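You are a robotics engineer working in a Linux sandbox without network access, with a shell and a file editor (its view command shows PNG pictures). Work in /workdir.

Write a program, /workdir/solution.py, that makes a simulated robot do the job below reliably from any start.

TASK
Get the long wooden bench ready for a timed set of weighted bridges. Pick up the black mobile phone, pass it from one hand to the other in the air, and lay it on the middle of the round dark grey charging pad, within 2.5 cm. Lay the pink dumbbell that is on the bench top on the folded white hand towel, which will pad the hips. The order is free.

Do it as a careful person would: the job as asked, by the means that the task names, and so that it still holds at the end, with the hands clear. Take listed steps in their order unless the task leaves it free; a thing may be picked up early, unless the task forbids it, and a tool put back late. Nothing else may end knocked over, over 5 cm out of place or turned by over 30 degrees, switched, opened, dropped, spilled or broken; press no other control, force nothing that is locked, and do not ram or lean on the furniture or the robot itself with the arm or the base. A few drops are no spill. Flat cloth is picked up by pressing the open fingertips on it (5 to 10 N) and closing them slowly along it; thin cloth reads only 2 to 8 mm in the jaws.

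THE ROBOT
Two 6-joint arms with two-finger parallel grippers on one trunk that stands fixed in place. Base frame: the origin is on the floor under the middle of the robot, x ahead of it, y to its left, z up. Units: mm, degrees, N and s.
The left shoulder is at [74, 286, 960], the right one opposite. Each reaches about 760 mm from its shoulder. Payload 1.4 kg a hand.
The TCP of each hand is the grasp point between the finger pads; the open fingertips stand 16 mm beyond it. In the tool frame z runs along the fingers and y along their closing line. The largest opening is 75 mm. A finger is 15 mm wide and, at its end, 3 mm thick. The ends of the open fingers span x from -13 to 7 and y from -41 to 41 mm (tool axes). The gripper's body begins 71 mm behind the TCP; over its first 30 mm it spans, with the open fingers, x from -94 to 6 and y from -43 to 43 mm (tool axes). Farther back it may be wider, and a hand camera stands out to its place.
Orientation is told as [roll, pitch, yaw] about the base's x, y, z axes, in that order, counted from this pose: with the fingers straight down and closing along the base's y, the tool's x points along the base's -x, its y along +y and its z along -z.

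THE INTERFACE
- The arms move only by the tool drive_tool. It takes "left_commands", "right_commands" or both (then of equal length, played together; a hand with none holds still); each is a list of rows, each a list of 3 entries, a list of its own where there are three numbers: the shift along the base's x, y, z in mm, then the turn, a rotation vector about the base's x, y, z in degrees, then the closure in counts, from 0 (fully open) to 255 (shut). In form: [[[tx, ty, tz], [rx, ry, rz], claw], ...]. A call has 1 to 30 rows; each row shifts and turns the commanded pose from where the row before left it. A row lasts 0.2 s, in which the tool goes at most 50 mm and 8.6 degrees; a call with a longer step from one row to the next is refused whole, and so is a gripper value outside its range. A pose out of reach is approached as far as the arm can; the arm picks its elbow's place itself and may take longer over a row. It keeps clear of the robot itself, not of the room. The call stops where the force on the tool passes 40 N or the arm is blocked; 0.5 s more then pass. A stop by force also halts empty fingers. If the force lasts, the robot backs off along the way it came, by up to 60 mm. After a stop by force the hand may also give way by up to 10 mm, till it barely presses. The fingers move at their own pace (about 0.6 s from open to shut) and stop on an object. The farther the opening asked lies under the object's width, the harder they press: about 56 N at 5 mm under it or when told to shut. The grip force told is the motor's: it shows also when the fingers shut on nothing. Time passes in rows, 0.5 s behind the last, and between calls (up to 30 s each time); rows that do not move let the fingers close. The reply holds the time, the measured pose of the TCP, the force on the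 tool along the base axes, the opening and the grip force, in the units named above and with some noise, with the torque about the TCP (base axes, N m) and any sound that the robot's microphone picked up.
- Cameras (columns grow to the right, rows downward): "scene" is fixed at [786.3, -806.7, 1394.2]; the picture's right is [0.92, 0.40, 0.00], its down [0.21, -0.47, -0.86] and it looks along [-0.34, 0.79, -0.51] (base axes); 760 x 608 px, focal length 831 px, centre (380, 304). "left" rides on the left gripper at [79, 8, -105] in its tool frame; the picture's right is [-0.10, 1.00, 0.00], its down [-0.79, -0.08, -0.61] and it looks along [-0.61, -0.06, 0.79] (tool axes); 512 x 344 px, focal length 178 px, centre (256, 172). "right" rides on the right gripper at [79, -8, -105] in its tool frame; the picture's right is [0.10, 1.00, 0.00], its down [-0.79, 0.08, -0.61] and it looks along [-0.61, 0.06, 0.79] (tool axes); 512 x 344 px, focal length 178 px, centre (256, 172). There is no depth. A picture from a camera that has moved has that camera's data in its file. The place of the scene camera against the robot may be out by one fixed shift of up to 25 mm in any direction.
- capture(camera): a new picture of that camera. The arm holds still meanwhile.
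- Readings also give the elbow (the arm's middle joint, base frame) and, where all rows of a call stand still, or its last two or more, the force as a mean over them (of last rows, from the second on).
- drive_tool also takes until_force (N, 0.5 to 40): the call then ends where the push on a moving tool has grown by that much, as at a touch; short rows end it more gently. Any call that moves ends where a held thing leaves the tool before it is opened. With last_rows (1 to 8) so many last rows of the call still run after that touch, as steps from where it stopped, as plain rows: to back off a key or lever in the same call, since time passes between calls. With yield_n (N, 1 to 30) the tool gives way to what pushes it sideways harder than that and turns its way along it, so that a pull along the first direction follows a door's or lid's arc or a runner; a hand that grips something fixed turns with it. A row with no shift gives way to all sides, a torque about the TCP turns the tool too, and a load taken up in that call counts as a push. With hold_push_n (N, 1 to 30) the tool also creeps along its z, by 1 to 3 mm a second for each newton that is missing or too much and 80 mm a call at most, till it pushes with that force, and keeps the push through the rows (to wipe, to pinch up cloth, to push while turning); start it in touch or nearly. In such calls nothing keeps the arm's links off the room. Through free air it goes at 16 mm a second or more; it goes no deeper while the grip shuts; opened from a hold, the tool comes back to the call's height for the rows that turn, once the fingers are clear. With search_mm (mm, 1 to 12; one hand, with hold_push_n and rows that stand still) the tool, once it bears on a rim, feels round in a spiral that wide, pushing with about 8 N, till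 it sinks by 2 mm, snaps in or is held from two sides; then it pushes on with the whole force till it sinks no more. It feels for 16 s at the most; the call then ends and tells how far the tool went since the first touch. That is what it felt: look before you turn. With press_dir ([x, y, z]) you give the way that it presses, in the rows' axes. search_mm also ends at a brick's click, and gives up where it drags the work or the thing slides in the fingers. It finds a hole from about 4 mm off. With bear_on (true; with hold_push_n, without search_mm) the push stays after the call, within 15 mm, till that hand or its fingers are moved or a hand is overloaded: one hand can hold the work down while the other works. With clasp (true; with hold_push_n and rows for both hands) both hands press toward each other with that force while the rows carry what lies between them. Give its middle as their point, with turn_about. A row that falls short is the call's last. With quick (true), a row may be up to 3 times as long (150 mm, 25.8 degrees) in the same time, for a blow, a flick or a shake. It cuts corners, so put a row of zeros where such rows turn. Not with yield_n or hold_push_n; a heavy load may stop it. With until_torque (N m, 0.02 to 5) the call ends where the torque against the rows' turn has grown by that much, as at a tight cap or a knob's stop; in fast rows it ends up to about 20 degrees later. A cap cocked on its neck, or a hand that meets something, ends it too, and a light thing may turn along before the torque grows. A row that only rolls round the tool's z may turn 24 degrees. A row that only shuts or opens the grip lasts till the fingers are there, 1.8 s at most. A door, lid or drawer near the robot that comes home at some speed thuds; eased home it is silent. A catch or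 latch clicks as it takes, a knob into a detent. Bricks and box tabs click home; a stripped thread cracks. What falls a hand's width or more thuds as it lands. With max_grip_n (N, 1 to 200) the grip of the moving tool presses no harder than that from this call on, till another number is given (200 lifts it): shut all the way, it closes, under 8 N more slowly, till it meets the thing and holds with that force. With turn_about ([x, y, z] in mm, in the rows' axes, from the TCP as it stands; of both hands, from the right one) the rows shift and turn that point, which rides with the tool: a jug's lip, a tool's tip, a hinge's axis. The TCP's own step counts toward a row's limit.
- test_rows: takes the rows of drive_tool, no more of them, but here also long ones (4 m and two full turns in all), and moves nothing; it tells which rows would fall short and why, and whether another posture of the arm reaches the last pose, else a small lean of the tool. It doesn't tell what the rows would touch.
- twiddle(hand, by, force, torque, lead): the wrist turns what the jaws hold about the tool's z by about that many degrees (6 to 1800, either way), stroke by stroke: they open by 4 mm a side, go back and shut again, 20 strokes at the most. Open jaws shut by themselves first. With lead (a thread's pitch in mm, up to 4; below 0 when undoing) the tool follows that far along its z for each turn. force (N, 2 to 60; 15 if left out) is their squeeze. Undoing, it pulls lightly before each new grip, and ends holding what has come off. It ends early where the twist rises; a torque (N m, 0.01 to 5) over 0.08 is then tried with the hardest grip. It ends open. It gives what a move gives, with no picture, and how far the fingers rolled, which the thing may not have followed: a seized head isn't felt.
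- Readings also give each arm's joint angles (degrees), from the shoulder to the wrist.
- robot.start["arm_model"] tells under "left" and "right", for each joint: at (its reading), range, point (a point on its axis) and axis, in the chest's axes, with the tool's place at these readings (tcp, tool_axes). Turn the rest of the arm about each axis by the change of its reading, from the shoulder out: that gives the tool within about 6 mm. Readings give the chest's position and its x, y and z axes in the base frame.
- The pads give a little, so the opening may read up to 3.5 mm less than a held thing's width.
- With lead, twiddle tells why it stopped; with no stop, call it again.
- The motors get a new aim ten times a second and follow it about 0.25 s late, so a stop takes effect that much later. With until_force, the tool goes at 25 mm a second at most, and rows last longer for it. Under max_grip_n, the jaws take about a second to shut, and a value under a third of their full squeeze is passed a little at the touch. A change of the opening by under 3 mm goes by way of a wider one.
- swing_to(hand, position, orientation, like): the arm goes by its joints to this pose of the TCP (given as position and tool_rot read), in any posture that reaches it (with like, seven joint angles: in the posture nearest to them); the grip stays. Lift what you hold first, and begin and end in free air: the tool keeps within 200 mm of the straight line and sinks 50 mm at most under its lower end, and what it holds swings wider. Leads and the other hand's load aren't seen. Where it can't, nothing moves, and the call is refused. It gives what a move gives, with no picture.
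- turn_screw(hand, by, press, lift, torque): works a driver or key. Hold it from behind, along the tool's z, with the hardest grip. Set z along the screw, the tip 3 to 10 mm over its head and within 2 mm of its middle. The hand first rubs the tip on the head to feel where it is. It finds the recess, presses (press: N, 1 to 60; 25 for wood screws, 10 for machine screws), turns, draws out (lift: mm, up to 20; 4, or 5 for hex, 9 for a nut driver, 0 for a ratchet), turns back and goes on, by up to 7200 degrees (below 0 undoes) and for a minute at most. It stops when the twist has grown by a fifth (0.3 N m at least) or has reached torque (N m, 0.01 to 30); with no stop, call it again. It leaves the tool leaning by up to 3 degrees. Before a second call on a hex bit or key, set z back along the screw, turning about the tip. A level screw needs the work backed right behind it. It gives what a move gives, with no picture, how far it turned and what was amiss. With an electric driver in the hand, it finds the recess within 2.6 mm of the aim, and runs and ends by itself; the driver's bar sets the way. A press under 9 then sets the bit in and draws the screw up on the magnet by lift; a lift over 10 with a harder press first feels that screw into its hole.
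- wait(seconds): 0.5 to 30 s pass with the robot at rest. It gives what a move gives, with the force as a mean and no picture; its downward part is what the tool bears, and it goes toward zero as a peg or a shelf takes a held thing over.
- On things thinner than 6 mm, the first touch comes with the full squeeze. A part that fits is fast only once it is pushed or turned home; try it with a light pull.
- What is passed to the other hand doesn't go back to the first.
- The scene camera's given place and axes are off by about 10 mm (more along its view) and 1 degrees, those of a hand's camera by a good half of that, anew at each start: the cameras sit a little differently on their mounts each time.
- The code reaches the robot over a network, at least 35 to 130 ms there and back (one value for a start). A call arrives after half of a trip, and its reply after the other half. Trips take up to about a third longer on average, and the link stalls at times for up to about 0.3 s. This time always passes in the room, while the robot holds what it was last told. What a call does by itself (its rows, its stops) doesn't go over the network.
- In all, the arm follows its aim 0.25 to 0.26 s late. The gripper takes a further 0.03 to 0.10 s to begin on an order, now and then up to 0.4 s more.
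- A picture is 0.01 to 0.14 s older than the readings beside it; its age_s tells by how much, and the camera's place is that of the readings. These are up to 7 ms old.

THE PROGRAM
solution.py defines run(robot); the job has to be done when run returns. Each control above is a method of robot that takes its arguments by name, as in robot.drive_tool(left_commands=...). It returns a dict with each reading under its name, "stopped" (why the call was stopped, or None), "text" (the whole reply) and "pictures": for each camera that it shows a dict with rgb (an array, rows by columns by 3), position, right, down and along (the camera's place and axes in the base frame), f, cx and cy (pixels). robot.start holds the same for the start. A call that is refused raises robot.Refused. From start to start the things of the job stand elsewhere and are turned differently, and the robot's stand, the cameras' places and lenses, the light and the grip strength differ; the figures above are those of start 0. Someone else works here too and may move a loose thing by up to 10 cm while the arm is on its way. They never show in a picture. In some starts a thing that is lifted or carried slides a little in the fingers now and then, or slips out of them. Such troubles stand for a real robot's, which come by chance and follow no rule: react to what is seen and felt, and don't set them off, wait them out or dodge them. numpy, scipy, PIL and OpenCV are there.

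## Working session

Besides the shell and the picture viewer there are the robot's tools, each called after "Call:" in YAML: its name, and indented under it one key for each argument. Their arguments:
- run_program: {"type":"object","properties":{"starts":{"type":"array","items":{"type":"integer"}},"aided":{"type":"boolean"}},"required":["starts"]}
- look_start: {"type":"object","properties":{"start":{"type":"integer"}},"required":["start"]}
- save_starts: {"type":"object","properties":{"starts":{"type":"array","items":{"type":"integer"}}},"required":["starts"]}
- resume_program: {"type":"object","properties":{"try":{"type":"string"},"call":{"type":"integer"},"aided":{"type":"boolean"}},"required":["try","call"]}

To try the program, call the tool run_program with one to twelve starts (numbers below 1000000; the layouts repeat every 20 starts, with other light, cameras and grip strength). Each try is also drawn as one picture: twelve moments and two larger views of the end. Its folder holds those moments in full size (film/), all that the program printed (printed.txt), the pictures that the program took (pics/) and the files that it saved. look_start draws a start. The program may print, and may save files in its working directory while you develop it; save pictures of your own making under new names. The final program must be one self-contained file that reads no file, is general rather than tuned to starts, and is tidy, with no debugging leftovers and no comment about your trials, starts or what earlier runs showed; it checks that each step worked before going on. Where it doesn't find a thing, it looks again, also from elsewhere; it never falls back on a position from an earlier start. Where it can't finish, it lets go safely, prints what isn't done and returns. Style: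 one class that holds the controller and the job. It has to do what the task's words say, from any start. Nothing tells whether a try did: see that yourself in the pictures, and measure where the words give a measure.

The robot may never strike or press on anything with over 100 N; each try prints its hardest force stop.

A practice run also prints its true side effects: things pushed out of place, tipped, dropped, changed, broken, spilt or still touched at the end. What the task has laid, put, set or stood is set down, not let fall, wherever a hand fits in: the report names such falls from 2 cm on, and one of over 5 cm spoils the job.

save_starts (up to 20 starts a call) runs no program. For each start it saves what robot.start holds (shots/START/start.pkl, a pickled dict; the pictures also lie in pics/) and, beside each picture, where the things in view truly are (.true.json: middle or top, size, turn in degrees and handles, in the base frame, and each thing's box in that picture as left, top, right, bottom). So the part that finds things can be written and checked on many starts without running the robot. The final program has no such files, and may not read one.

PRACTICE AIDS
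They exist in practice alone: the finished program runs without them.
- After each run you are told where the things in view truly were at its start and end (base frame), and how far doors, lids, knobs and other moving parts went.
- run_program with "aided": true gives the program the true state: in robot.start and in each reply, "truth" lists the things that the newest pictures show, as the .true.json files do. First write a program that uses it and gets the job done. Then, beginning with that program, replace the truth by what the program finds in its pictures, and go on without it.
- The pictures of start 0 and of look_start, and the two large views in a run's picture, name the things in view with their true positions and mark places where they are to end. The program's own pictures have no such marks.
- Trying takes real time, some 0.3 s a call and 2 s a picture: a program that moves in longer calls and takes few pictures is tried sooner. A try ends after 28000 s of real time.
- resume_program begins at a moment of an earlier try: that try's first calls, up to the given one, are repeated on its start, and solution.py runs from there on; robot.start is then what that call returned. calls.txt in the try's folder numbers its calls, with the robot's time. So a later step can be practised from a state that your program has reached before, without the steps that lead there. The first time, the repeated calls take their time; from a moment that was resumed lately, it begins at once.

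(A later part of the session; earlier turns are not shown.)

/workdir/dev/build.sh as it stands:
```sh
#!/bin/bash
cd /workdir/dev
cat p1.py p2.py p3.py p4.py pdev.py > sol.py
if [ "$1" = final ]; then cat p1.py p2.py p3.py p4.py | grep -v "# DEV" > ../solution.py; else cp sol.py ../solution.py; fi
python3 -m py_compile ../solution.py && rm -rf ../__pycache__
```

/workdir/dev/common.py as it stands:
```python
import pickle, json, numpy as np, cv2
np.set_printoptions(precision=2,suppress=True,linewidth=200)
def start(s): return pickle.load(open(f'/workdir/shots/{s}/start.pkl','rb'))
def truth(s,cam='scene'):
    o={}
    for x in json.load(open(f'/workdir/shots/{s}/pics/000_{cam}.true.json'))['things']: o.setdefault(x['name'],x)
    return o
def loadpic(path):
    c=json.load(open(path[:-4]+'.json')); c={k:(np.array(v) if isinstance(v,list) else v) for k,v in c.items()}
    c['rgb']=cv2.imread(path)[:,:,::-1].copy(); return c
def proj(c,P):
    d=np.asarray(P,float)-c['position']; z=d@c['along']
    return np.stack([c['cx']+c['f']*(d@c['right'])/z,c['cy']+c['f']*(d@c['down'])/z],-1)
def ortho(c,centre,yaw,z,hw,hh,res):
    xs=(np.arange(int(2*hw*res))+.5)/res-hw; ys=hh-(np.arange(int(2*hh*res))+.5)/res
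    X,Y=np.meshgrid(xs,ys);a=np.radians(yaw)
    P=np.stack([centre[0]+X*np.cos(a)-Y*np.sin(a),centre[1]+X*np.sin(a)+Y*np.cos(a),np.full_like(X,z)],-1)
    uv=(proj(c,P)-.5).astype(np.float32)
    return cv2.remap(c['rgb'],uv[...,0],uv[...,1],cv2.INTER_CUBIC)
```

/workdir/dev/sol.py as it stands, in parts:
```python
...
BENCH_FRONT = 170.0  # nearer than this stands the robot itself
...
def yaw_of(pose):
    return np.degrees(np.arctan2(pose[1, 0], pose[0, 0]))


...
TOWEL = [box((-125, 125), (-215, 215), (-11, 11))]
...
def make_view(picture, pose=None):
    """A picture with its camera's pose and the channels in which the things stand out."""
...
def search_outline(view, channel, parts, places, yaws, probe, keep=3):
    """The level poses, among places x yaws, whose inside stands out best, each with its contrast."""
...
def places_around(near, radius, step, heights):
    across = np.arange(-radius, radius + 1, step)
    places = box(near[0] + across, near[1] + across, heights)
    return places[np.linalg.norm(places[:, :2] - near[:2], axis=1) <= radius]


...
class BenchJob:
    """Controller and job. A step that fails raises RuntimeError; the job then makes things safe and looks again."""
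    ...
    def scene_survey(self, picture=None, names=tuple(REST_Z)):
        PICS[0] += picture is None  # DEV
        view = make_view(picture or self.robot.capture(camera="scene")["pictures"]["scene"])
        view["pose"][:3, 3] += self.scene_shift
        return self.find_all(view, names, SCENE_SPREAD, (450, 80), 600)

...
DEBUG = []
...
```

View /workdir/out/passes_018.png

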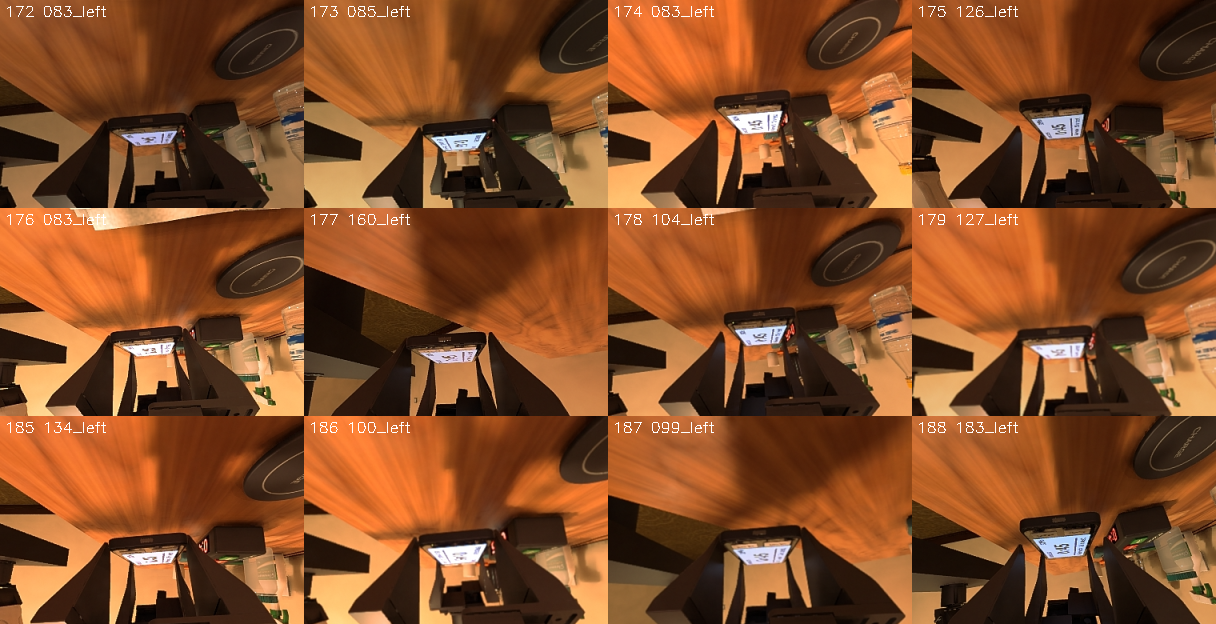

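Call:
run_program:
  starts: [7340,7341,7342,7343,7344,7349,7350,7351,90215,90213,90205,90218]

```text
start 7340: the program ran to its end; ended at 162 s after 93 calls; force stops 0; side effects: none; picture: runs/019_start7340/film.png
truly, at the start (base frame, mm): mobile phone middle [443.0, -282.0, 785.0], turned 0.0 degrees; charging pad top [630.0, -80.0, 790.0], turned 0.0 degrees; dumbbell middle [335.0, -137.0, 810.0], turned -110.0 degrees; hand towel middle [560.0, 220.0, 791.0]; phone start key middle [496.0, -296.0, 790.0], slid to -0.0 (shut 0.0, open 1.0); phone reset key middle [496.0, -268.0, 790.0], slid to -0.0 (shut 0.0, open 1.0); trainer plunger middle [610.0, -530.0, 833.0], slid to -0.0 (shut 0.0, open 15.0); finger press trainer middle [610.0, -530.0, 797.0], turned 0.0 degrees; left bench drawer middle [503.0, 100.0, 649.0], slid to 0.0 (shut 0.0, open 360.0); middle bench drawer middle [503.0, -430.0, 649.0], slid to 0.0 (shut 0.0, open 360.0); timer dial middle [640.0, -370.0, 855.0], turned to -0.0 degrees (shut -45.0, open 45.0)
truly, at the end (base frame, mm): mobile phone middle [632.0, -82.0, 795.0], turned 145.0 degrees; charging pad top [630.0, -80.0, 790.0], turned 0.0 degrees; dumbbell middle [567.0, 218.0, 823.0], turned -62.0 degrees; hand towel middle [560.0, 220.0, 791.0]; trainer plunger middle [610.0, -530.0, 833.0], slid to -0.0 (shut 0.0, open 15.0); finger press trainer middle [610.0, -530.0, 797.0], turned 0.0 degrees; middle bench drawer middle [503.0, -430.0, 649.0], slid to 0.0 (shut 0.0, open 360.0); timer dial middle [640.0, -370.0, 855.0], turned to -0.0 degrees (shut -45.0, open 45.0)
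truly, parts that move: phone start key slides from 0 (shut) to 1 (open) mm: -0 at the start, -0 to -0 on the way, -0 at the end; phone reset key slides from 0 (shut) to 1 (open) mm: -0 at the start, -0 to -0 on the way, -0 at the end; trainer plunger slides from 0 (shut) to 15 (open) mm: -0 at the start, -0 to -0 on the way, -0 at the end; left bench drawer slides from 0 (shut) to 360 (open) mm: 0 at the start, 0 to 0 on the way, 0 at the end; middle bench drawer slides from 0 (shut) to 360 (open) mm: 0 at the start, 0 to 0 on the way, 0 at the end; timer dial turns from -45 (shut) to 45 (open) degrees: -0 at the start, -0 to -0 on the way, -0 at the end; timer start key slides from 0 (shut) to 2 (open) mm: -0 at the start, -0 to -0 on the way, -0 at the end; timer reset key slides from 0 (shut) to 2 (open) mm: -0 at the start, -0 to -0 on the way, -0 at the end
Done.

start 7341: the program ran to its end; ended at 193 s after 106 calls; force stops 0; side effects: none; picture: runs/019_start7341/film.png
truly, at the start (base frame, mm): mobile phone middle [451.0, -234.0, 785.0], turned 0.0 degrees; charging pad top [580.0, -80.0, 790.0], turned 0.0 degrees; dumbbell middle [373.0, -88.0, 810.0], turned 177.0 degrees; hand towel middle [510.0, 220.0, 791.0]; trainer plunger middle [560.0, -530.0, 833.0], slid to -0.0 (shut 0.0, open 15.0); finger press trainer middle [560.0, -530.0, 797.0], turned 0.0 degrees; left bench drawer middle [453.0, 100.0, 649.0], slid to 0.0 (shut 0.0, open 360.0); timer dial middle [590.0, -370.0, 855.0], turned to -0.0 degrees (shut -45.0, open 45.0); charging pad middle [580.0, -80.0, 785.0], turned 0.0 degrees; phone start key middle [504.0, -248.0, 790.0], slid to -0.0 (shut 0.0, open 1.0); middle bench drawer middle [453.0, -430.0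, 649.0], slid to 0.0 (shut 0.0, open 360.0); timer reset key middle [585.0, -312.0, 844.0], slid to -0.0 (shut 0.0, open 2.0); phone reset key middle [504.0, -220.0, 790.0], slid to -0.0 (shut 0.0, open 1.0); interval timer middle [595.0, -320.0, 811.0], turned -90.0 degrees; timer start key middle [585.0, -262.0, 844.0], slid to -0.0 (shut 0.0, open 2.0)
truly, at the end (base frame, mm): mobile phone middle [582.0, -82.0, 795.0], turned 161.0 degrees; charging pad top [580.0, -80.0, 790.0], turned 0.0 degrees; dumbbell middle [500.0, 214.0, 823.0], turned -106.0 degrees; hand towel middle [510.0, 220.0, 791.0]; trainer plunger middle [560.0, -530.0, 833.0], slid to -0.0 (shut 0.0, open 15.0); finger press trainer middle [560.0, -530.0, 797.0], turned 0.0 degrees; timer dial middle [590.0, -370.0, 855.0], turned to -0.0 degrees (shut -45.0, open 45.0); middle bench drawer middle [453.0, -430.0, 649.0], slid to 0.0 (shut 0.0, open 360.0); timer reset key middle [585.0, -312.0, 844.0], slid to -0.0 (shut 0.0, open 2.0); interval timer middle [595.0, -320.0, 811.0], turned -90.0 degrees; timer start key middle [585.0, -262.0, 844.0], slid to -0.0 (shut 0.0, open 2.0)
truly, parts that move: trainer plunger slides from 0 (shut) to 15 (open) mm: -0 at the start, -0 to -0 on the way, -0 at the end; left bench drawer slides from 0 (shut) to 360 (open) mm: 0 at the start, 0 to 0 on the way, 0 at the end; timer dial turns from -45 (shut) to 45 (open) degrees: -0 at the start, -0 to -0 on the way, -0 at the end; phone start key slides from 0 (shut) to 1 (open) mm: -0 at the start, -0 to -0 on the way, -0 at the end; middle bench drawer slides from 0 (shut) to 360 (open) mm: 0 at the start, 0 to 0 on the way, 0 at the end; timer reset key slides from 0 (shut) to 2 (open) mm: -0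 at the start, -0 to -0 on the way, -0 at the end; phone reset key slides from 0 (shut) to 1 (open) mm: -0 at the start, -0 to -0 on the way, -0 at the end; timer start key slides from 0 (shut) to 2 (open) mm: -0 at the start, -0 to -0 on the way, -0 at the end
Trouble: the dumbbell has moved.
Done.

start 7342: the program ran to its end; ended at 209 s after 119 calls; force stops 0; side effects: none; picture: runs/019_start7342/film.png
truly, at the start (base frame, mm): mobile phone middle [550.0, -182.0, 785.0], turned 0.0 degrees; charging pad top [630.0, -80.0, 790.0], turned 0.0 degrees; dumbbell middle [355.0, 37.0, 810.0], turned 62.0 degrees; hand towel middle [560.0, 220.0, 791.0]; trainer plunger middle [610.0, -530.0, 833.0], slid to -0.0 (shut 0.0, open 15.0); left bench drawer middle [503.0, 100.0, 649.0], slid to 0.0 (shut 0.0, open 360.0); finger press trainer middle [610.0, -530.0, 797.0], turned 0.0 degrees; timer dial middle [640.0, -370.0, 855.0], turned to -0.0 degrees (shut -45.0, open 45.0); middle bench drawer middle [503.0, -430.0, 649.0], slid to 0.0 (shut 0.0, open 360.0); timer reset key middle [635.0, -312.0, 844.0], slid to -0.0 (shut 0.0, open 2.0); charging pad middle [630.0, -80.0, 785.0], turned 0.0 degrees; interval timer middle [645.0, -320.0, 811.0], turned -90.0 degrees; timer start key middle [635.0, -262.0, 844.0], slid to -0.0 (shut 0.0, open 2.0)
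truly, at the end (base frame, mm): mobile phone middle [634.0, -82.0, 795.0], turned 173.0 degrees; charging pad top [630.0, -80.0, 790.0], turned 0.0 degrees; dumbbell middle [554.0, 201.0, 823.0], turned 108.0 degrees; hand towel middle [560.0, 220.0, 791.0]; finger press trainer middle [610.0, -530.0, 797.0], turned 0.0 degrees; middle bench drawer middle [503.0, -430.0, 649.0], slid to 0.0 (shut 0.0, open 360.0); timer dial middle [640.0, -370.0, 855.0], turned to -0.0 degrees (shut -45.0, open 45.0); timer reset key middle [635.0, -312.0, 844.0], slid to -0.0 (shut 0.0, open 2.0)
truly, parts that move: trainer plunger slides from 0 (shut) to 15 (open) mm: -0 at the start, -0 to -0 on the way, -0 at the end; left bench drawer slides from 0 (shut) to 360 (open) mm: 0 at the start, 0 to 0 on the way, 0 at the end; timer dial turns from -45 (shut) to 45 (open) degrees: -0 at the start, -0 to -0 on the way, -0 at the end; middle bench drawer slides from 0 (shut) to 360 (open) mm: 0 at the start, 0 to 0 on the way, 0 at the end; timer reset key slides from 0 (shut) to 2 (open) mm: -0 at the start, -0 to -0 on the way, -0 at the end; timer start key slides from 0 (shut) to 2 (open) mm: -0 at the start, -0 to -0 on the way, -0 at the end; phone reset key slides from 0 (shut) to 1 (open) mm: -0 at the start, -0 to -0 on the way, -0 at the end; phone start key slides from 0 (shut) to 1 (open) mm: -0 at the start, -0 to -0 on the way, -0 at the end
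Trouble: stopped in row 10 (left hand): the held thing left the tool; the commanded pose is now the measured one.
Done.

start 7343: the program ran to its end; ended at 167 s after 98 calls; force stops 0; side effects: none; picture: runs/019_start7343/film.png
truly, at the start (base frame, mm): mobile phone middle [442.0, -162.0, 785.0], turned 0.0 degrees; charging pad top [630.0, -30.0, 790.0], turned 0.0 degrees; dumbbell middle [376.0, -19.0, 810.0], turned -156.0 degrees; hand towel middle [560.0, 270.0, 791.0]; trainer plunger middle [610.0, -480.0, 833.0], slid to -0.0 (shut 0.0, open 15.0); finger press trainer middle [610.0, -480.0, 797.0], turned 0.0 degrees; left bench drawer middle [503.0, 150.0, 649.0], slid to 0.0 (shut 0.0, open 360.0); phone reset key middle [495.0, -148.0, 790.0], slid to -0.0 (shut 0.0, open 1.0); phone start key middle [495.0, -176.0, 790.0], slid to -0.0 (shut 0.0, open 1.0); timer dial middle [640.0, -320.0, 855.0], turned to -0.0 degrees (shut -45.0, open 45.0); middle bench drawer middle [503.0, -380.0, 649.0], slid to 0.0 (shut 0.0, open 360.0); charging pad middle [630.0, -30.0, 785.0], turned 0.0 degrees
truly, at the end (base frame, mm): mobile phone middle [629.0, -28.0, 795.0], turned 169.0 degrees; charging pad top [630.0, -30.0, 790.0], turned 0.0 degrees; dumbbell middle [575.0, 267.0, 823.0], turned -100.0 degrees; hand towel middle [560.0, 270.0, 791.0]; trainer plunger middle [610.0, -480.0, 833.0], slid to -0.0 (shut 0.0, open 15.0); finger press trainer middle [610.0, -480.0, 797.0], turned 0.0 degrees
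truly, parts that move: trainer plunger slides from 0 (shut) to 15 (open) mm: -0 at the start, -0 to -0 on the way, -0 at the end; left bench drawer slides from 0 (shut) to 360 (open) mm: 0 at the start, 0 to 0 on the way, 0 at the end; phone reset key slides from 0 (shut) to 1 (open) mm: -0 at the start, -0 to -0 on the way, -0 at the end; phone start key slides from 0 (shut) to 1 (open) mm: -0 at the start, -0 to -0 on the way, -0 at the end; timer dial turns from -45 (shut) to 45 (open) degrees: -0 at the start, -0 to -0 on the way, -0 at the end; middle bench drawer slides from 0 (shut) to 360 (open) mm: 0 at the start, 0 to 0 on the way, 0 at the end; timer start key slides from 0 (shut) to 2 (open) mm: -0 at the start, -0 to -0 on the way, -0 at the end; timer reset key slides from 0 (shut) to 2 (open) mm: -0 at the start, -0 to -0 on the way, -0 at the end
Done.

start 7344: the program ran to its end; ended at 186 s after 104 calls; force stops 0; side effects: none; picture: runs/019_start7344/film.png
truly, at the start (base frame, mm): mobile phone middle [392.0, -205.0, 785.0], turned 0.0 degrees; charging pad top [630.0, 20.0, 790.0], turned 0.0 degrees; dumbbell middle [424.0, 24.0, 810.0], turned 25.0 degrees; hand towel middle [560.0, 320.0, 791.0]; phone reset key middle [445.0, -191.0, 790.0], slid to -0.0 (shut 0.0, open 1.0); phone start key middle [445.0, -219.0, 790.0], slid to -0.0 (shut 0.0, open 1.0); timer start key middle [635.0, -162.0, 844.0], slid to -0.0 (shut 0.0, open 2.0); timer reset key middle [635.0, -212.0, 844.0], slid to -0.0 (shut 0.0, open 2.0); timer dial middle [640.0, -270.0, 855.0], turned to -0.0 degrees (shut -45.0, open 45.0); left bench drawer middle [503.0, 200.0, 649.0], slid to 0.0 (shut 0.0, open 360.0); interval timer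 middle [645.0, -220.0, 811.0], turned -90.0 degrees; charging pad middle [630.0, 20.0, 785.0], turned 0.0 degrees; middle bench drawer middle [503.0, -330.0, 649.0], slid to 0.0 (shut 0.0, open 360.0)
truly, at the end (base frame, mm): mobile phone middle [635.0, 19.0, 795.0], turned 161.0 degrees; charging pad top [630.0, 20.0, 790.0], turned 0.0 degrees; dumbbell middle [565.0, 306.0, 823.0], turned 78.0 degrees; hand towel middle [560.0, 320.0, 791.0]; trainer plunger middle [610.0, -430.0, 833.0], slid to -0.0 (shut 0.0, open 15.0); finger press trainer middle [610.0, -430.0, 797.0], turned 0.0 degrees
truly, parts that move: phone reset key slides from 0 (shut) to 1 (open) mm: -0 at the start, -0 to -0 on the way, -0 at the end; phone start key slides from 0 (shut) to 1 (open) mm: -0 at the start, -0 to -0 on the way, -0 at the end; timer start key slides from 0 (shut) to 2 (open) mm: -0 at the start, -0 to -0 on the way, -0 at the end; timer reset key slides from 0 (shut) to 2 (open) mm: -0 at the start, -0 to -0 on the way, -0 at the end; timer dial turns from -45 (shut) to 45 (open) degrees: -0 at the start, -0 to -0 on the way, -0 at the end; left bench drawer slides from 0 (shut) to 360 (open) mm: 0 at the start, 0 to 0 on the way, 0 at the end; middle bench drawer slides from 0 (shut) to 360 (open) mm: 0 at the start, 0 to 0 on the way, 0 at the end; trainer plunger slides from 0 (shut) to 15 (open) mm: -0 at the start, -0 to -0 on the way, -0 at the end
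Done.

start 7349: the program ran to its end; ended at 199 s after 111 calls; force stops 1, the hardest at 40 N; side effects: none; picture: runs/019_start7349/film.png
truly, at the start (base frame, mm): mobile phone middle [436.0, -231.0, 785.0], turned 0.0 degrees; charging pad top [630.0, -80.0, 790.0], turned 0.0 degrees; dumbbell middle [433.0, -55.0, 810.0], turned -7.0 degrees; hand towel middle [560.0, 220.0, 791.0]; phone start key middle [489.0, -245.0, 790.0], slid to -0.0 (shut 0.0, open 1.0); trainer plunger middle [610.0, -530.0, 833.0], slid to -0.0 (shut 0.0, open 15.0); phone reset key middle [489.0, -217.0, 790.0], slid to -0.0 (shut 0.0, open 1.0); finger press trainer middle [610.0, -530.0, 797.0], turned 0.0 degrees; left bench drawer middle [503.0, 100.0, 649.0], slid to 0.0 (shut 0.0, open 360.0); timer dial middle [640.0, -370.0, 855.0], turned to -0.0 degrees (shut -45.0, open 45.0); middle bench drawer middle [503.0, -430.0, 649.0], slid to 0.0 (shut 0.0, open 360.0); timer reset key middle [635.0, -312.0, 844.0], slid to -0.0 (shut 0.0, open 2.0)
truly, at the end (base frame, mm): mobile phone middle [632.0, -83.0, 795.0], turned 171.0 degrees; charging pad top [630.0, -80.0, 790.0], turned 0.0 degrees; dumbbell middle [548.0, 212.0, 823.0], turned -59.0 degrees; hand towel middle [560.0, 221.0, 791.0]; trainer plunger middle [610.0, -530.0, 833.0], slid to -0.0 (shut 0.0, open 15.0); finger press trainer middle [610.0, -530.0, 797.0], turned 0.0 degrees; middle bench drawer middle [503.0, -430.0, 649.0], slid to 0.0 (shut 0.0, open 360.0); timer dial middle [640.0, -370.0, 855.0], turned to -0.0 degrees (shut -45.0, open 45.0)
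truly, parts that move: phone start key slides from 0 (shut) to 1 (open) mm: -0 at the start, -0 to -0 on the way, -0 at the end; trainer plunger slides from 0 (shut) to 15 (open) mm: -0 at the start, -0 to -0 on the way, -0 at the end; phone reset key slides from 0 (shut) to 1 (open) mm: -0 at the start, -0 to -0 on the way, -0 at the end; left bench drawer slides from 0 (shut) to 360 (open) mm: 0 at the start, 0 to 0 on the way, 0 at the end; timer dial turns from -45 (shut) to 45 (open) degrees: -0 at the start, -0 to -0 on the way, -0 at the end; middle bench drawer slides from 0 (shut) to 360 (open) mm: 0 at the start, 0 to 0 on the way, 0 at the end; timer reset key slides from 0 (shut) to 2 (open) mm: -0 at the start, -0 to -0 on the way, -0 at the end; timer start key slides from 0 (shut) to 2 (open) mm: -0 at the start, -0 to -0 on the way, -0 at the end
Trouble: stopped in row 1 (right hand): the force on the tool passed its limit at 40 N (the readings are from after the stop); the commanded pose is now the measured one.
Done.

start 7350: the program ran to its end; ended at 174 s after 100 calls; force stops 0; side effects: none; picture: runs/019_start7350/film.png
truly, at the start (base frame, mm): mobile phone middle [494.0, -138.0, 785.0], turned 0.0 degrees; charging pad top [630.0, -30.0, 790.0], turned 0.0 degrees; dumbbell middle [357.0, -11.0, 810.0], turned -80.0 degrees; hand towel middle [560.0, 270.0, 791.0]; trainer plunger middle [610.0, -480.0, 833.0], slid to -0.0 (shut 0.0, open 15.0); finger press trainer middle [610.0, -480.0, 797.0], turned 0.0 degrees; timer dial middle [640.0, -320.0, 855.0], turned to -0.0 degrees (shut -45.0, open 45.0); middle bench drawer middle [503.0, -380.0, 649.0], slid to 0.0 (shut 0.0, open 360.0); left bench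 drawer middle [503.0, 150.0, 649.0], slid to 0.0 (shut 0.0, open 360.0); timer reset key middle [635.0, -262.0, 844.0], slid to -0.0 (shut 0.0, open 2.0)
truly, at the end (base frame, mm): mobile phone middle [633.0, -32.0, 795.0], turned 156.0 degrees; charging pad top [630.0, -30.0, 790.0], turned 0.0 degrees; dumbbell middle [557.0, 260.0, 823.0], turned 1.0 degrees; hand towel middle [560.0, 270.0, 791.0]; trainer plunger middle [610.0, -480.0, 833.0], slid to -0.0 (shut 0.0, open 15.0); finger press trainer middle [610.0, -480.0, 797.0], turned 0.0 degrees; middle bench drawer middle [503.0, -380.0, 649.0], slid to 0.0 (shut 0.0, open 360.0)
truly, parts that move: trainer plunger slides from 0 (shut) to 15 (open) mm: -0 at the start, -0 to -0 on the way, -0 at the end; timer dial turns from -45 (shut) to 45 (open) degrees: -0 at the start, -0 to -0 on the way, -0 at the end; middle bench drawer slides from 0 (shut) to 360 (open) mm: 0 at the start, 0 to 0 on the way, 0 at the end; left bench drawer slides from 0 (shut) to 360 (open) mm: 0 at the start, 0 to 0 on the way, 0 at the end; timer reset key slides from 0 (shut) to 2 (open) mm: -0 at the start, -0 to -0 on the way, -0 at the end; phone reset key slides from 0 (shut) to 1 (open) mm: -0 at the start, -0 to -0 on the way, -0 at the end; phone start key slides from 0 (shut) to 1 (open) mm: -0 at the start, -0 to -0 on the way, -0 at the end; timer start key slides from 0 (shut) to 2 (open) mm: -0 at the start, -0 to -0 on the way, -0 at the end
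Done.

start 7351: the program ran to its end; ended at 170 s after 95 calls; force stops 0; side effects: none; picture: runs/019_start7351/film.png
truly, at the start (base frame, mm): mobile phone middle [442.0, -318.0, 785.0], turned 0.0 degrees; charging pad top [630.0, -130.0, 790.0], turned 0.0 degrees; dumbbell middle [429.0, -214.0, 810.0], turned -177.0 degrees; hand towel middle [560.0, 170.0, 791.0]; phone reset key middle [495.0, -304.0, 790.0], slid to -0.0 (shut 0.0, open 1.0); phone start key middle [495.0, -332.0, 790.0], slid to -0.0 (shut 0.0, open 1.0); timer start key middle [635.0, -312.0, 844.0], slid to -0.0 (shut 0.0, open 2.0); timer reset key middle [635.0, -362.0, 844.0], slid to -0.0 (shut 0.0, open 2.0); charging pad middle [630.0, -130.0, 785.0], turned 0.0 degrees; timer dial middle [640.0, -420.0, 855.0], turned to -0.0 degrees (shut -45.0, open 45.0); interval timer middle [645.0, -370.0, 811.0], turned -90.0 degrees; left bench drawer middle [503.0, 50.0, 649.0], slid to 0.0 (shut 0.0, open 360.0)
truly, at the end (base frame, mm): mobile phone middle [630.0, -130.0, 795.0], turned 145.0 degrees; charging pad top [630.0, -130.0, 790.0], turned 0.0 degrees; dumbbell middle [562.0, 173.0, 823.0], turned -118.0 degrees; hand towel middle [560.0, 170.0, 791.0]; trainer plunger middle [610.0, -580.0, 833.0], slid to -0.0 (shut 0.0, open 15.0); finger press trainer middle [610.0, -580.0, 797.0], turned 0.0 degrees; timer dial middle [640.0, -420.0, 855.0], turned to -0.0 degrees (shut -45.0, open 45.0); middle bench drawer middle [503.0, -480.0, 649.0], slid to 0.0 (shut 0.0, open 360.0); timer reset key middle [635.0, -362.0, 844.0], slid to -0.0 (shut 0.0, open 2.0)
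truly, parts that move: phone reset key slides from 0 (shut) to 1 (open) mm: -0 at the start, -0 to -0 on the way, -0 at the end; phone start key slides from 0 (shut) to 1 (open) mm: -0 at the start, -0 to -0 on the way, -0 at the end; timer start key slides from 0 (shut) to 2 (open) mm: -0 at the start, -0 to -0 on the way, -0 at the end; timer reset key slides from 0 (shut) to 2 (open) mm: -0 at the start, -0 to -0 on the way, -0 at the end; timer dial turns from -45 (shut) to 45 (open) degrees: -0 at the start, -0 to -0 on the way, -0 at the end; left bench drawer slides from 0 (shut) to 360 (open) mm: 0 at the start, 0 to 0 on the way, 0 at the end; trainer plunger slides from 0 (shut) to 15 (open) mm: -0 at the start, -0 to -0 on the way, -0 at the end; middle bench drawer slides from 0 (shut) to 360 (open) mm: 0 at the start, 0 to 0 on the way, 0 at the end
Done.

start 90215: the program ran to its end; ended at 196 s after 116 calls; force stops 0; side effects: none; picture: runs/019_start90215/film.png
truly, at the start (base frame, mm): mobile phone middle [360.0, -171.0, 785.0], turned 0.0 degrees; charging pad top [630.0, -30.0, 790.0], turned 0.0 degrees; dumbbell middle [438.0, -53.0, 810.0], turned -171.0 degrees; hand towel middle [560.0, 270.0, 791.0]; phone reset key middle [413.0, -157.0, 790.0], slid to -0.0 (shut 0.0, open 1.0); phone start key middle [413.0, -185.0, 790.0], slid to -0.0 (shut 0.0, open 1.0); left bench drawer middle [503.0, 150.0, 649.0], slid to 0.0 (shut 0.0, open 360.0); timer start key middle [635.0, -212.0, 844.0], slid to -0.0 (shut 0.0, open 2.0); charging pad middle [630.0, -30.0, 785.0], turned 0.0 degrees; timer reset key middle [635.0, -262.0, 844.0], slid to -0.0 (shut 0.0, open 2.0)
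truly, at the end (base frame, mm): mobile phone middle [629.0, -28.0, 795.0], turned 150.0 degrees; charging pad top [630.0, -30.0, 790.0], turned 0.0 degrees; dumbbell middle [558.0, 276.0, 823.0], turned 119.0 degrees; hand towel middle [560.0, 270.0, 791.0]; trainer plunger middle [610.0, -480.0, 833.0], slid to -0.0 (shut 0.0, open 15.0); finger press trainer middle [610.0, -480.0, 797.0], turned 0.0 degrees; middle bench drawer middle [503.0, -380.0, 649.0], slid to 0.0 (shut 0.0, open 360.0); timer dial middle [640.0, -320.0, 855.0], turned to -0.0 degrees (shut -45.0, open 45.0)
truly, parts that move: phone reset key slides from 0 (shut) to 1 (open) mm: -0 at the start, -0 to -0 on the way, -0 at the end; phone start key slides from 0 (shut) to 1 (open) mm: -0 at the start, -0 to -0 on the way, -0 at the end; left bench drawer slides from 0 (shut) to 360 (open) mm: 0 at the start, 0 to 0 on the way, 0 at the end; timer start key slides from 0 (shut) to 2 (open) mm: -0 at the start, -0 to -0 on the way, -0 at the end; timer reset key slides from 0 (shut) to 2 (open) mm: -0 at the start, -0 to -0 on the way, -0 at the end; trainer plunger slides from 0 (shut) to 15 (open) mm: -0 at the start, -0 to -0 on the way, -0 at the end; middle bench drawer slides from 0 (shut) to 360 (open) mm: 0 at the start, 0 to 0 on the way, 0 at the end; timer dial turns from -45 (shut) to 45 (open) degrees: -0 at the start, -0 to -0 on the way, -0 at the end
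Trouble: the phone has moved.
Done.

start 90213: the program ran to its end; ended at 1150 s after 511 calls; force stops 0; side effects: none; picture: runs/019_start90213/film.png
truly, at the start (base frame, mm): mobile phone middle [315.0, -245.0, 785.0], turned 0.0 degrees; charging pad top [580.0, -30.0, 790.0], turned 0.0 degrees; dumbbell middle [290.0, 49.0, 810.0], turned 110.0 degrees; hand towel middle [510.0, 270.0, 791.0]; phone reset key middle [368.0, -231.0, 790.0], slid to -0.0 (shut 0.0, open 1.0); phone start key middle [368.0, -259.0, 790.0], slid to -0.0 (shut 0.0, open 1.0); timer start key middle [585.0, -212.0, 844.0], slid to -0.0 (shut 0.0, open 2.0); timer reset key middle [585.0, -262.0, 844.0], slid to -0.0 (shut 0.0, open 2.0); charging pad middle [580.0, -30.0, 785.0], turned 0.0 degrees; interval timer middle [595.0, -270.0, 811.0], turned -90.0 degrees; timer dial middle [590.0, -320.0, 855.0], turned to -0.0 degrees (shut -45.0, open 45.0); left bench drawer middle [453.0, 150.0, 649.0], slid to 0.0 (shut 0.0, open 360.0); lid middle [750.0, -150.0, 990.0], turned -80.0 degrees
truly, at the end (base frame, mm): mobile phone middle [581.0, -31.0, 795.0], turned -36.0 degrees; charging pad top [580.0, -30.0, 790.0], turned 0.0 degrees; dumbbell middle [290.0, 49.0, 810.0], turned 110.0 degrees; hand towel middle [510.0, 270.0, 791.0]; trainer plunger middle [560.0, -480.0, 833.0], slid to -0.0 (shut 0.0, open 15.0); finger press trainer middle [560.0, -480.0, 797.0], turned 0.0 degrees; timer dial middle [590.0, -320.0, 855.0], turned to -0.0 degrees (shut -45.0, open 45.0); middle bench drawer middle [453.0, -380.0, 649.0], slid to 0.0 (shut 0.0, open 360.0); timer reset key middle [585.0, -262.0, 844.0], slid to -0.0 (shut 0.0,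 open 2.0)
truly, parts that move: phone reset key slides from 0 (shut) to 1 (open) mm: -0 at the start, -0 to -0 on the way, -0 at the end; phone start key slides from 0 (shut) to 1 (open) mm: -0 at the start, -0 to -0 on the way, -0 at the end; timer start key slides from 0 (shut) to 2 (open) mm: -0 at the start, -0 to -0 on the way, -0 at the end; timer reset key slides from 0 (shut) to 2 (open) mm: -0 at the start, -0 to -0 on the way, -0 at the end; timer dial turns from -45 (shut) to 45 (open) degrees: -0 at the start, -0 to -0 on the way, -0 at the end; left bench drawer slides from 0 (shut) to 360 (open) mm: 0 at the start, 0 to 0 on the way, 0 at the end; trainer plunger slides from 0 (shut) to 15 (open) mm: -0 at the start, -0 to -0 on the way, -0 at the end; middle bench drawer slides from 0 (shut) to 360 (open) mm: 0 at the start, 0 to 0 on the way, 0 at the end
Trouble: the towel can't be found.
Trouble: the towel can't be found.
Trouble: the towel can't be found.
Trouble: the towel can't be found.
Trouble: the towel can't be found.
Trouble: the towel can't be found.
Trouble: the towel can't be found.
Trouble: the towel can't be found.
Trouble: the towel can't be found.
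Trouble: the towel can't be found.
Trouble: the towel can't be found.
Trouble: the towel can't be found.
Trouble: the towel can't be found.
Trouble: the towel can't be found.
Trouble: the towel can't be found.
Trouble: the towel can't be found.
Not done: the dumbbell is not on the towel.

start 90205: the program ran to its end; ended at 218 s after 134 calls; force stops 0; side effects: none; picture: runs/019_start90205/film.png
truly, at the start (base frame, mm): mobile phone middle [349.0, -167.0, 785.0], turned 0.0 degrees; charging pad top [630.0, -80.0, 790.0], turned 0.0 degrees; dumbbell middle [514.0, -114.0, 810.0], turned 98.0 degrees; hand towel middle [560.0, 220.0, 791.0]; phone reset key middle [402.0, -153.0, 790.0], slid to -0.0 (shut 0.0, open 1.0); phone start key middle [402.0, -181.0, 790.0], slid to -0.0 (shut 0.0, open 1.0); left bench drawer middle [503.0, 100.0, 649.0], slid to 0.0 (shut 0.0, open 360.0); timer start key middle [635.0, -262.0, 844.0], slid to -0.0 (shut 0.0, open 2.0); charging pad middle [630.0, -80.0, 785.0], turned 0.0 degrees
truly, at the end (base frame, mm): mobile phone middle [632.0, -80.0, 795.0], turned 145.0 degrees; charging pad top [630.0, -80.0, 790.0], turned 0.0 degrees; dumbbell middle [556.0, 215.0, 823.0], turned 103.0 degrees; hand towel middle [560.0, 220.0, 791.0]; trainer plunger middle [610.0, -530.0, 833.0], slid to -0.0 (shut 0.0, open 15.0); finger press trainer middle [610.0, -530.0, 797.0], turned 0.0 degrees; middle bench drawer middle [503.0, -430.0, 649.0], slid to 0.0 (shut 0.0, open 360.0); timer dial middle [640.0, -370.0, 855.0], turned to -0.0 degrees (shut -45.0, open 45.0); timer reset key middle [635.0, -312.0, 844.0], slid to -0.0 (shut 0.0, open 2.0)
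truly, parts that move: phone reset key slides from 0 (shut) to 1 (open) mm: -0 at the start, -0 to -0 on the way, -0 at the end; phone start key slides from 0 (shut) to 1 (open) mm: -0 at the start, -0 to -0 on the way, -0 at the end; left bench drawer slides from 0 (shut) to 360 (open) mm: 0 at the start, 0 to 0 on the way, 0 at the end; timer start key slides from 0 (shut) to 2 (open) mm: -0 at the start, -0 to -0 on the way, -0 at the end; trainer plunger slides from 0 (shut) to 15 (open) mm: -0 at the start, -0 to -0 on the way, -0 at the end; middle bench drawer slides from 0 (shut) to 360 (open) mm: 0 at the start, 0 to 0 on the way, 0 at the end; timer dial turns from -45 (shut) to 45 (open) degrees: -0 at the start, -0 to -0 on the way, -0 at the end; timer reset key slides from 0 (shut) to 2 (open) mm: -0 at the start, -0 to -0 on the way, -0 at the end
Done.

start 90218: the program ran to its end; ended at 290 s after 176 calls; force stops 0; side effects: none; picture: runs/019_start90218/film.png
truly, at the start (base frame, mm): mobile phone middle [434.0, -217.0, 785.0], turned 0.0 degrees; charging pad top [630.0, -80.0, 790.0], turned 0.0 degrees; dumbbell middle [328.0, -30.0, 810.0], turned 108.0 degrees; hand towel middle [560.0, 220.0, 791.0]; trainer plunger middle [610.0, -530.0, 833.0], slid to -0.0 (shut 0.0, open 15.0); left bench drawer middle [503.0, 100.0, 649.0], slid to 0.0 (shut 0.0, open 360.0); phone start key middle [487.0, -231.0, 790.0], slid to -0.0 (shut 0.0, open 1.0); finger press trainer middle [610.0, -530.0, 797.0], turned 0.0 degrees; phone reset key middle [487.0, -203.0, 790.0], slid to -0.0 (shut 0.0, open 1.0); timer dial middle [640.0, -370.0, 855.0], turned to -0.0 degrees (shut -45.0, open 45.0); middle bench drawer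 middle [503.0, -430.0, 649.0], slid to 0.0 (shut 0.0, open 360.0); charging pad middle [630.0, -80.0, 785.0], turned 0.0 degrees; timer reset key middle [635.0, -312.0, 844.0], slid to -0.0 (shut 0.0, open 2.0)
truly, at the end (base frame, mm): mobile phone middle [630.0, -80.0, 795.0], turned 145.0 degrees; charging pad top [630.0, -80.0, 790.0], turned 0.0 degrees; dumbbell middle [566.0, 229.0, 823.0], turned 178.0 degrees; hand towel middle [560.0, 220.0, 791.0]; trainer plunger middle [610.0, -530.0, 833.0], slid to -0.0 (shut 0.0, open 15.0); finger press trainer middle [610.0, -530.0, 797.0], turned 0.0 degrees; middle bench drawer middle [503.0, -430.0, 649.0], slid to 0.0 (shut 0.0, open 360.0)
truly, parts that move: trainer plunger slides from 0 (shut) to 15 (open) mm: -0 at the start, -0 to -0 on the way, -0 at the end; left bench drawer slides from 0 (shut) to 360 (open) mm: 0 at the start, 0 to 0 on the way, 0 at the end; phone start key slides from 0 (shut) to 1 (open) mm: -0 at the start, -0 to -0 on the way, -0 at the end; phone reset key slides from 0 (shut) to 1 (open) mm: -0 at the start, -0 to -0 on the way, -0 at the end; timer dial turns from -45 (shut) to 45 (open) degrees: -0 at the start, -0 to -0 on the way, -0 at the end; middle bench drawer slides from 0 (shut) to 360 (open) mm: 0 at the start, 0 to 0 on the way, 0 at the end; timer reset key slides from 0 (shut) to 2 (open) mm: -0 at the start, -0 to -0 on the way, -0 at the end; timer start key slides from 0 (shut) to 2 (open) mm: -0 at the start, -0 to -0 on the way, -0 at the end
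Trouble: stopped in row 10 (left hand): the held thing left the tool; the commanded pose is now the measured one.
Trouble: stopped in row 9 (right hand): the held thing left the tool; the commanded pose is now the measured one.
Trouble: stopped in row 11 (right hand): the held thing left the tool; the commanded pose is now the measured one.
Done.
```

View /workdir/runs/019_start90213/pics/004_scene.png

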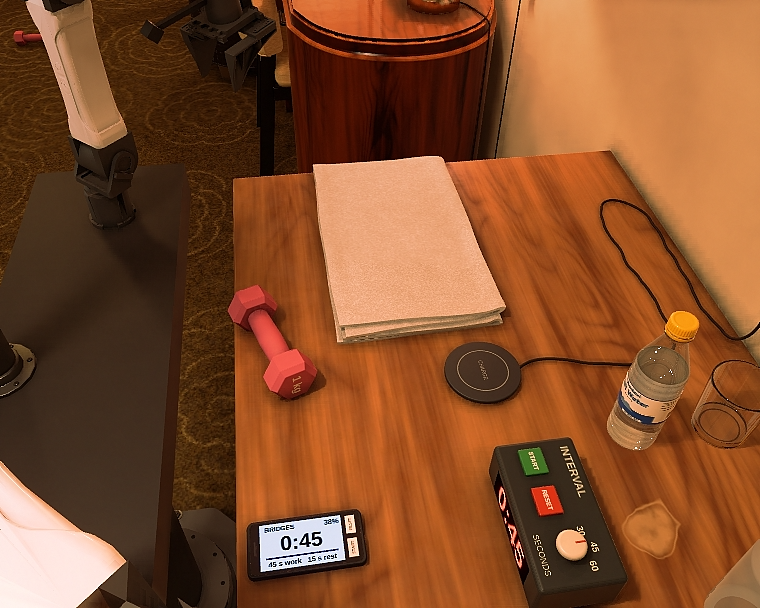

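```bash
cd /workdir/runs/019_start7349; ls pics | grep png | tr '\n' ' '; echo; cat calls.txt | tr '\n' ';' | sed 's/ s drive_tool/d/g; s/ s capture/c/g'; ls film; ls ../019_start90213/pics | grep png | head -20 | tr '\n' ' '
```

```text
000_left.png 000_right.png 000_scene.png 004_scene.png 007_left.png 008_scene.png 011_left.png 013_left.png 015_left.png 040_scene.png 041_scene.png 044_right.png 045_scene.png 047_right.png 051_right.png 054_right.png 063_scene.png 066_right.png 067_scene.png 069_right.png 073_right.png 075_right.png 078_right.png 083_right.png 086_right.png 088_left.png 092_left.png 096_left.png 099_left.png 104_left.png 109_left.png 112_left.png 116_left.png 130_scene.png 131_scene.png 132_scene.png 
1 11.3d;2 13.7d;3 13.8c;4 23.6d;5 23.7c;6 25.3c;7 31.7d;8 31.7c;9 34.1d;10 34.2c;11 35.9d;12 35.9c;13 38.0d;14 38.8d;15 40.2d;16 41.6d;17 44.0d;18 44.9d;19 48.8d;20 51.0d;21 52.0d;22 52.8d;23 53.6d;24 54.4d;25 55.1d;26 55.9d;27 56.7d;28 58.3d;29 59.5d;30 61.9d;31 66.0d;32 66.1c;33 70.8c;34 80.4d;35 80.4c;36 81.4c;37 85.1d;38 85.2c;39 87.5d;40 88.3d;41 88.4c;42 89.4d;43 90.2d;44 90.3c;45 91.2d;46 92.2d;47 93.2d;48 94.2d;49 97.6d;50 100.4d;51 100.4c;52 110.6d;53 110.7c;54 110.8c;55 114.5d;56 114.6c;57 116.6d;58 117.4d;59 117.5c;60 118.5d;61 118.6c;62 119.4d;63 120.2d;64 120.3c;65 121.5d;66 122.9d;67 125.5d;68 125.6c;69 133.2d;70 133.3c;71 139.6d;72 139.6c;73 141.7d;74 142.5d;75 142.6c;76 143.7d;77 144.4d;78 145.2d;79 145.3c;80 146.4d;81 147.3d;82 147.4c;83 148.7d;84 149.9d;85 152.0d;86 152.1c;87 157.4d;88 161.7d;89 162.4d;90 162.5c;91 165.7d;92 166.5d;93 166.6c;94 169.8d;95 170.6d;96 170.7c;97 172.5d;98 173.3d;99 174.0d;100 174.8d;101 175.6d;102 176.4d;103 177.2d;104 178.7d;105 180.3d;106 182.7d;107 183.7d;108 188.7d;109 188.8c;110 193.3c;111 198.7c;00_0s.png
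01_24s.png
02_38s.png
03_57s.png
04_71s.png
05_88s.png
06_100s.png
07_111s.png
08_133s.png
09_162s.png
10_189s.png
11_199s.png
000_left.png 000_right.png 000_scene.png 004_scene.png 008_scene.png 012_scene.png 016_left.png 019_left.png 022_left.png 025_left.png 029_right.png 031_right.png 034_right.png 037_right.png 042_scene.png 046_scene.png 050_scene.png 054_left.png 057_left.png 059_left.png 
```

```bash
cd /workdir/dev; export OMP_NUM_THREADS=1; ./build.sh; cat > t1.py <<'E'
from common import *
import sol
from sol import *
p=loadpic('/workdir/runs/019_start90213/pics/004_scene.png');v=make_view(p)
print(p['position'],p['along'],p['f'])
for px in [(400,250),(280,250),(560,250),(650,100),(400,400)]: print(px,p['rgb'][px[1],px[0]],round(float(v['white'][px[1],px[0]]),2))
places=places_around(np.array([450,80,791.]),600,16,[791.]);places=places[places[:,0]>BENCH_FRONT]
for g,c in search_outline(v,'white',TOWEL,places,np.arange(0,180,6),22,keep=4): print(g[:3,3],yaw_of(g),c)
j=BenchJob.__new__(BenchJob);j.things={};j.first_places={};j.scene_shift=np.zeros(3)
print(j.scene_survey(p),DEBUG[-5:])
im=np.hstack([np.clip(v['white']*100,0,255),v['free']*255]).astype(np.uint8);cv2.imwrite('/workdir/out/w.png',cv2.resize(im,None,fx=.6,fy=.6))
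E
python3 t1.py
```

```text
[ 332.9 -624.  1546. ] [ 0.1  0.7 -0.7] 683.6
(400, 250) [236 167 122] 2.19
(280, 250) [144  72  28] 0.28
(560, 250) [158  76  26] 0.15
(650, 100) [212 135  75] 1.52
(400, 400) [181  91  34] 0.39
[506. 264. 791.] 0.0 0.70000005
[506. 216. 791.] 174.0 0.48877874
[554. 248. 791.] 162.0 0.43099645
[490. 312. 791.] 0.0 0.41022265
found #0 phone [ 304. -266.  785.   -0.] dumbbell [279.  32. 810. 110.] pad [571. -53. 785.   0.] towel [500. 250. 791.   0.] timer [ 584. -296.  811.  -90.]
{'phone', 'timer', 'pad', 'dumbbell', 'towel'} [('pad', np.float64(1.0), np.float64(1.0), np.True_, array([573., -48., 778.])), ('pad', np.float64(0.34), np.float64(1.0), np.False_, array([ 588., -225.,  782.])), ('pad', np.float64(0.27), np.float64(1.0), np.False_, array([301., 521., 785.])), ('towel', np.float32(0.7), 0, True, array([506., 264., 791.])), ('timer', np.float32(0.57), 1, True, array([ 574.1, -237.5,  846. ]))]
```

```bash
cd /workdir/dev; export OMP_NUM_THREADS=1; cat > t1.py <<'E'
from common import *
import sol
from sol import *
j=BenchJob.__new__(BenchJob);j.things={};j.first_places={};j.scene_shift=np.zeros(3)
for n in('000','004'):
    p=loadpic(f'/workdir/runs/019_start90213/pics/{n}_scene.png');DEBUG.clear()
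    print(j.scene_survey(p),[d for d in DEBUG if d[0]=='towel'])
E
python3 t1.py
```

```text
found #0 phone [ 303. -266.  785.   -0.] dumbbell [279.  32. 810. 110.] pad [570. -53. 785.   0.] towel [266. 546. 791. 114.] timer [ 584. -296.  811.  -90.]
{'timer', 'dumbbell', 'phone', 'pad', 'towel'} [('towel', np.float32(0.44), 0, True, array([234., 536., 791.]))]
found #0 phone [ 304. -266.  785.   -0.] dumbbell [279.  32. 810. 110.] pad [570. -53. 785.   0.] timer [ 584. -296.  811.  -90.]
{'phone', 'timer', 'pad', 'dumbbell'} []
```

View /workdir/runs/019_start90213/pics/000_scene.png

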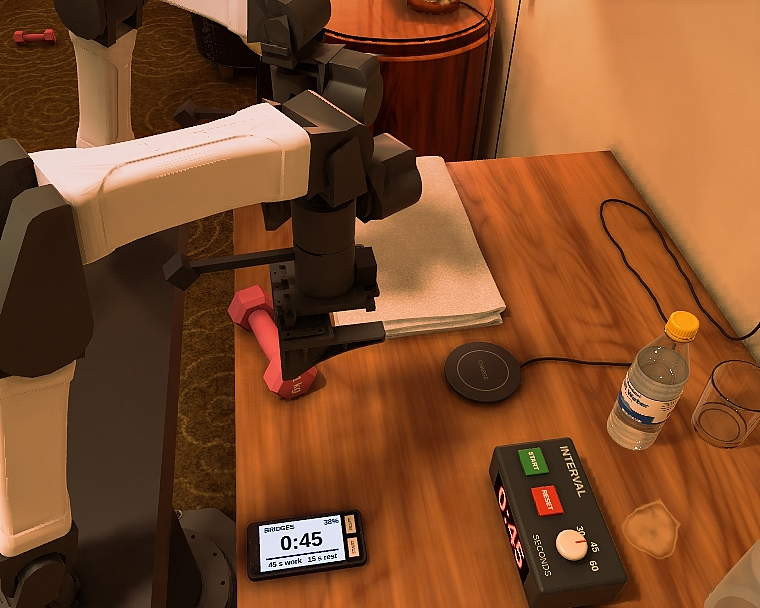

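Call:
run_program:
  starts: [7349]

```text
start 7349: the program ran to its end; ended at 191 s after 117 calls; force stops 0; side effects: none; picture: runs/020_start7349/film.png
truly, at the start (base frame, mm): mobile phone middle [436.0, -231.0, 785.0], turned 0.0 degrees; charging pad top [630.0, -80.0, 790.0], turned 0.0 degrees; dumbbell middle [433.0, -55.0, 810.0], turned -7.0 degrees; hand towel middle [560.0, 220.0, 791.0]; phone start key middle [489.0, -245.0, 790.0], slid to -0.0 (shut 0.0, open 1.0); trainer plunger middle [610.0, -530.0, 833.0], slid to -0.0 (shut 0.0, open 15.0); phone reset key middle [489.0, -217.0, 790.0], slid to -0.0 (shut 0.0, open 1.0); finger press trainer middle [610.0, -530.0, 797.0], turned 0.0 degrees; left bench drawer middle [503.0, 100.0, 649.0], slid to 0.0 (shut 0.0, open 360.0); timer dial middle [640.0, -370.0, 855.0], turned to -0.0 degrees (shut -45.0, open 45.0); middle bench drawer middle [503.0, -430.0, 649.0], slid to 0.0 (shut 0.0, open 360.0); timer reset key middle [635.0, -312.0, 844.0], slid to -0.0 (shut 0.0, open 2.0)
truly, at the end (base frame, mm): mobile phone middle [634.0, -80.0, 795.0], turned 171.0 degrees; charging pad top [630.0, -80.0, 790.0], turned 0.0 degrees; dumbbell middle [549.0, 209.0, 823.0], turned -59.0 degrees; hand towel middle [560.0, 220.0, 791.0]; trainer plunger middle [610.0, -530.0, 833.0], slid to -0.0 (shut 0.0, open 15.0); finger press trainer middle [610.0, -530.0, 797.0], turned 0.0 degrees; middle bench drawer middle [503.0, -430.0, 649.0], slid to 0.0 (shut 0.0, open 360.0); timer dial middle [640.0, -370.0, 855.0], turned to -0.0 degrees (shut -45.0, open 45.0)
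truly, parts that move: phone start key slides from 0 (shut) to 1 (open) mm: -0 at the start, -0 to -0 on the way, -0 at the end; trainer plunger slides from 0 (shut) to 15 (open) mm: -0 at the start, -0 to -0 on the way, -0 at the end; phone reset key slides from 0 (shut) to 1 (open) mm: -0 at the start, -0 to -0 on the way, -0 at the end; left bench drawer slides from 0 (shut) to 360 (open) mm: 0 at the start, 0 to 0 on the way, 0 at the end; timer dial turns from -45 (shut) to 45 (open) degrees: -0 at the start, -0 to -0 on the way, -0 at the end; middle bench drawer slides from 0 (shut) to 360 (open) mm: 0 at the start, 0 to 0 on the way, 0 at the end; timer reset key slides from 0 (shut) to 2 (open) mm: -0 at the start, -0 to -0 on the way, -0 at the end; timer start key slides from 0 (shut) to 2 (open) mm: -0 at the start, -0 to -0 on the way, -0 at the end
Trouble: the phone has moved.
Done.
```

Call:
save_starts:
  starts: [90213,1001,1002,1003,1004,1005,1006,1007,1008,1009,1010,1011,1012,1013,1014,1015,1016,1017,1018,1019]

```text
shots/90213: start.pkl, pics/000_scene.true.json, pics/000_right.true.json, pics/000_left.true.json
shots/1001: start.pkl, pics/000_scene.true.json, pics/000_right.true.json, pics/000_left.true.json
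shots/1002: start.pkl, pics/000_scene.true.json, pics/000_right.true.json, pics/000_left.true.json
shots/1003: start.pkl, pics/000_scene.true.json, pics/000_right.true.json, pics/000_left.true.json
shots/1004: start.pkl, pics/000_scene.true.json, pics/000_right.true.json, pics/000_left.true.json
shots/1005: start.pkl, pics/000_scene.true.json, pics/000_right.true.json, pics/000_left.true.json
shots/1006: start.pkl, pics/000_scene.true.json, pics/000_right.true.json, pics/000_left.true.json
shots/1007: start.pkl, pics/000_scene.true.json, pics/000_right.true.json, pics/000_left.true.json
shots/1008: start.pkl, pics/000_scene.true.json, pics/000_right.true.json, pics/000_left.true.json
shots/1009: start.pkl, pics/000_scene.true.json, pics/000_right.true.json, pics/000_left.true.json
shots/1010: start.pkl, pics/000_scene.true.json, pics/000_right.true.json, pics/000_left.true.json
shots/1011: start.pkl, pics/000_scene.true.json, pics/000_right.true.json, pics/000_left.true.json
shots/1012: start.pkl, pics/000_scene.true.json, pics/000_right.true.json, pics/000_left.true.json
shots/1013: start.pkl, pics/000_scene.true.json, pics/000_right.true.json, pics/000_left.true.json
shots/1014: start.pkl, pics/000_scene.true.json, pics/000_right.true.json, pics/000_left.true.json
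shots/1015: start.pkl, pics/000_scene.true.json, pics/000_right.true.json, pics/000_left.true.json
shots/1016: start.pkl, pics/000_scene.true.json, pics/000_right.true.json, pics/000_left.true.json
shots/1017: start.pkl, pics/000_scene.true.json, pics/000_right.true.json, pics/000_left.true.json
shots/1018: start.pkl, pics/000_scene.true.json, pics/000_right.true.json, pics/000_left.true.json
shots/1019: start.pkl, pics/000_scene.true.json, pics/000_right.true.json, pics/000_left.true.json
```

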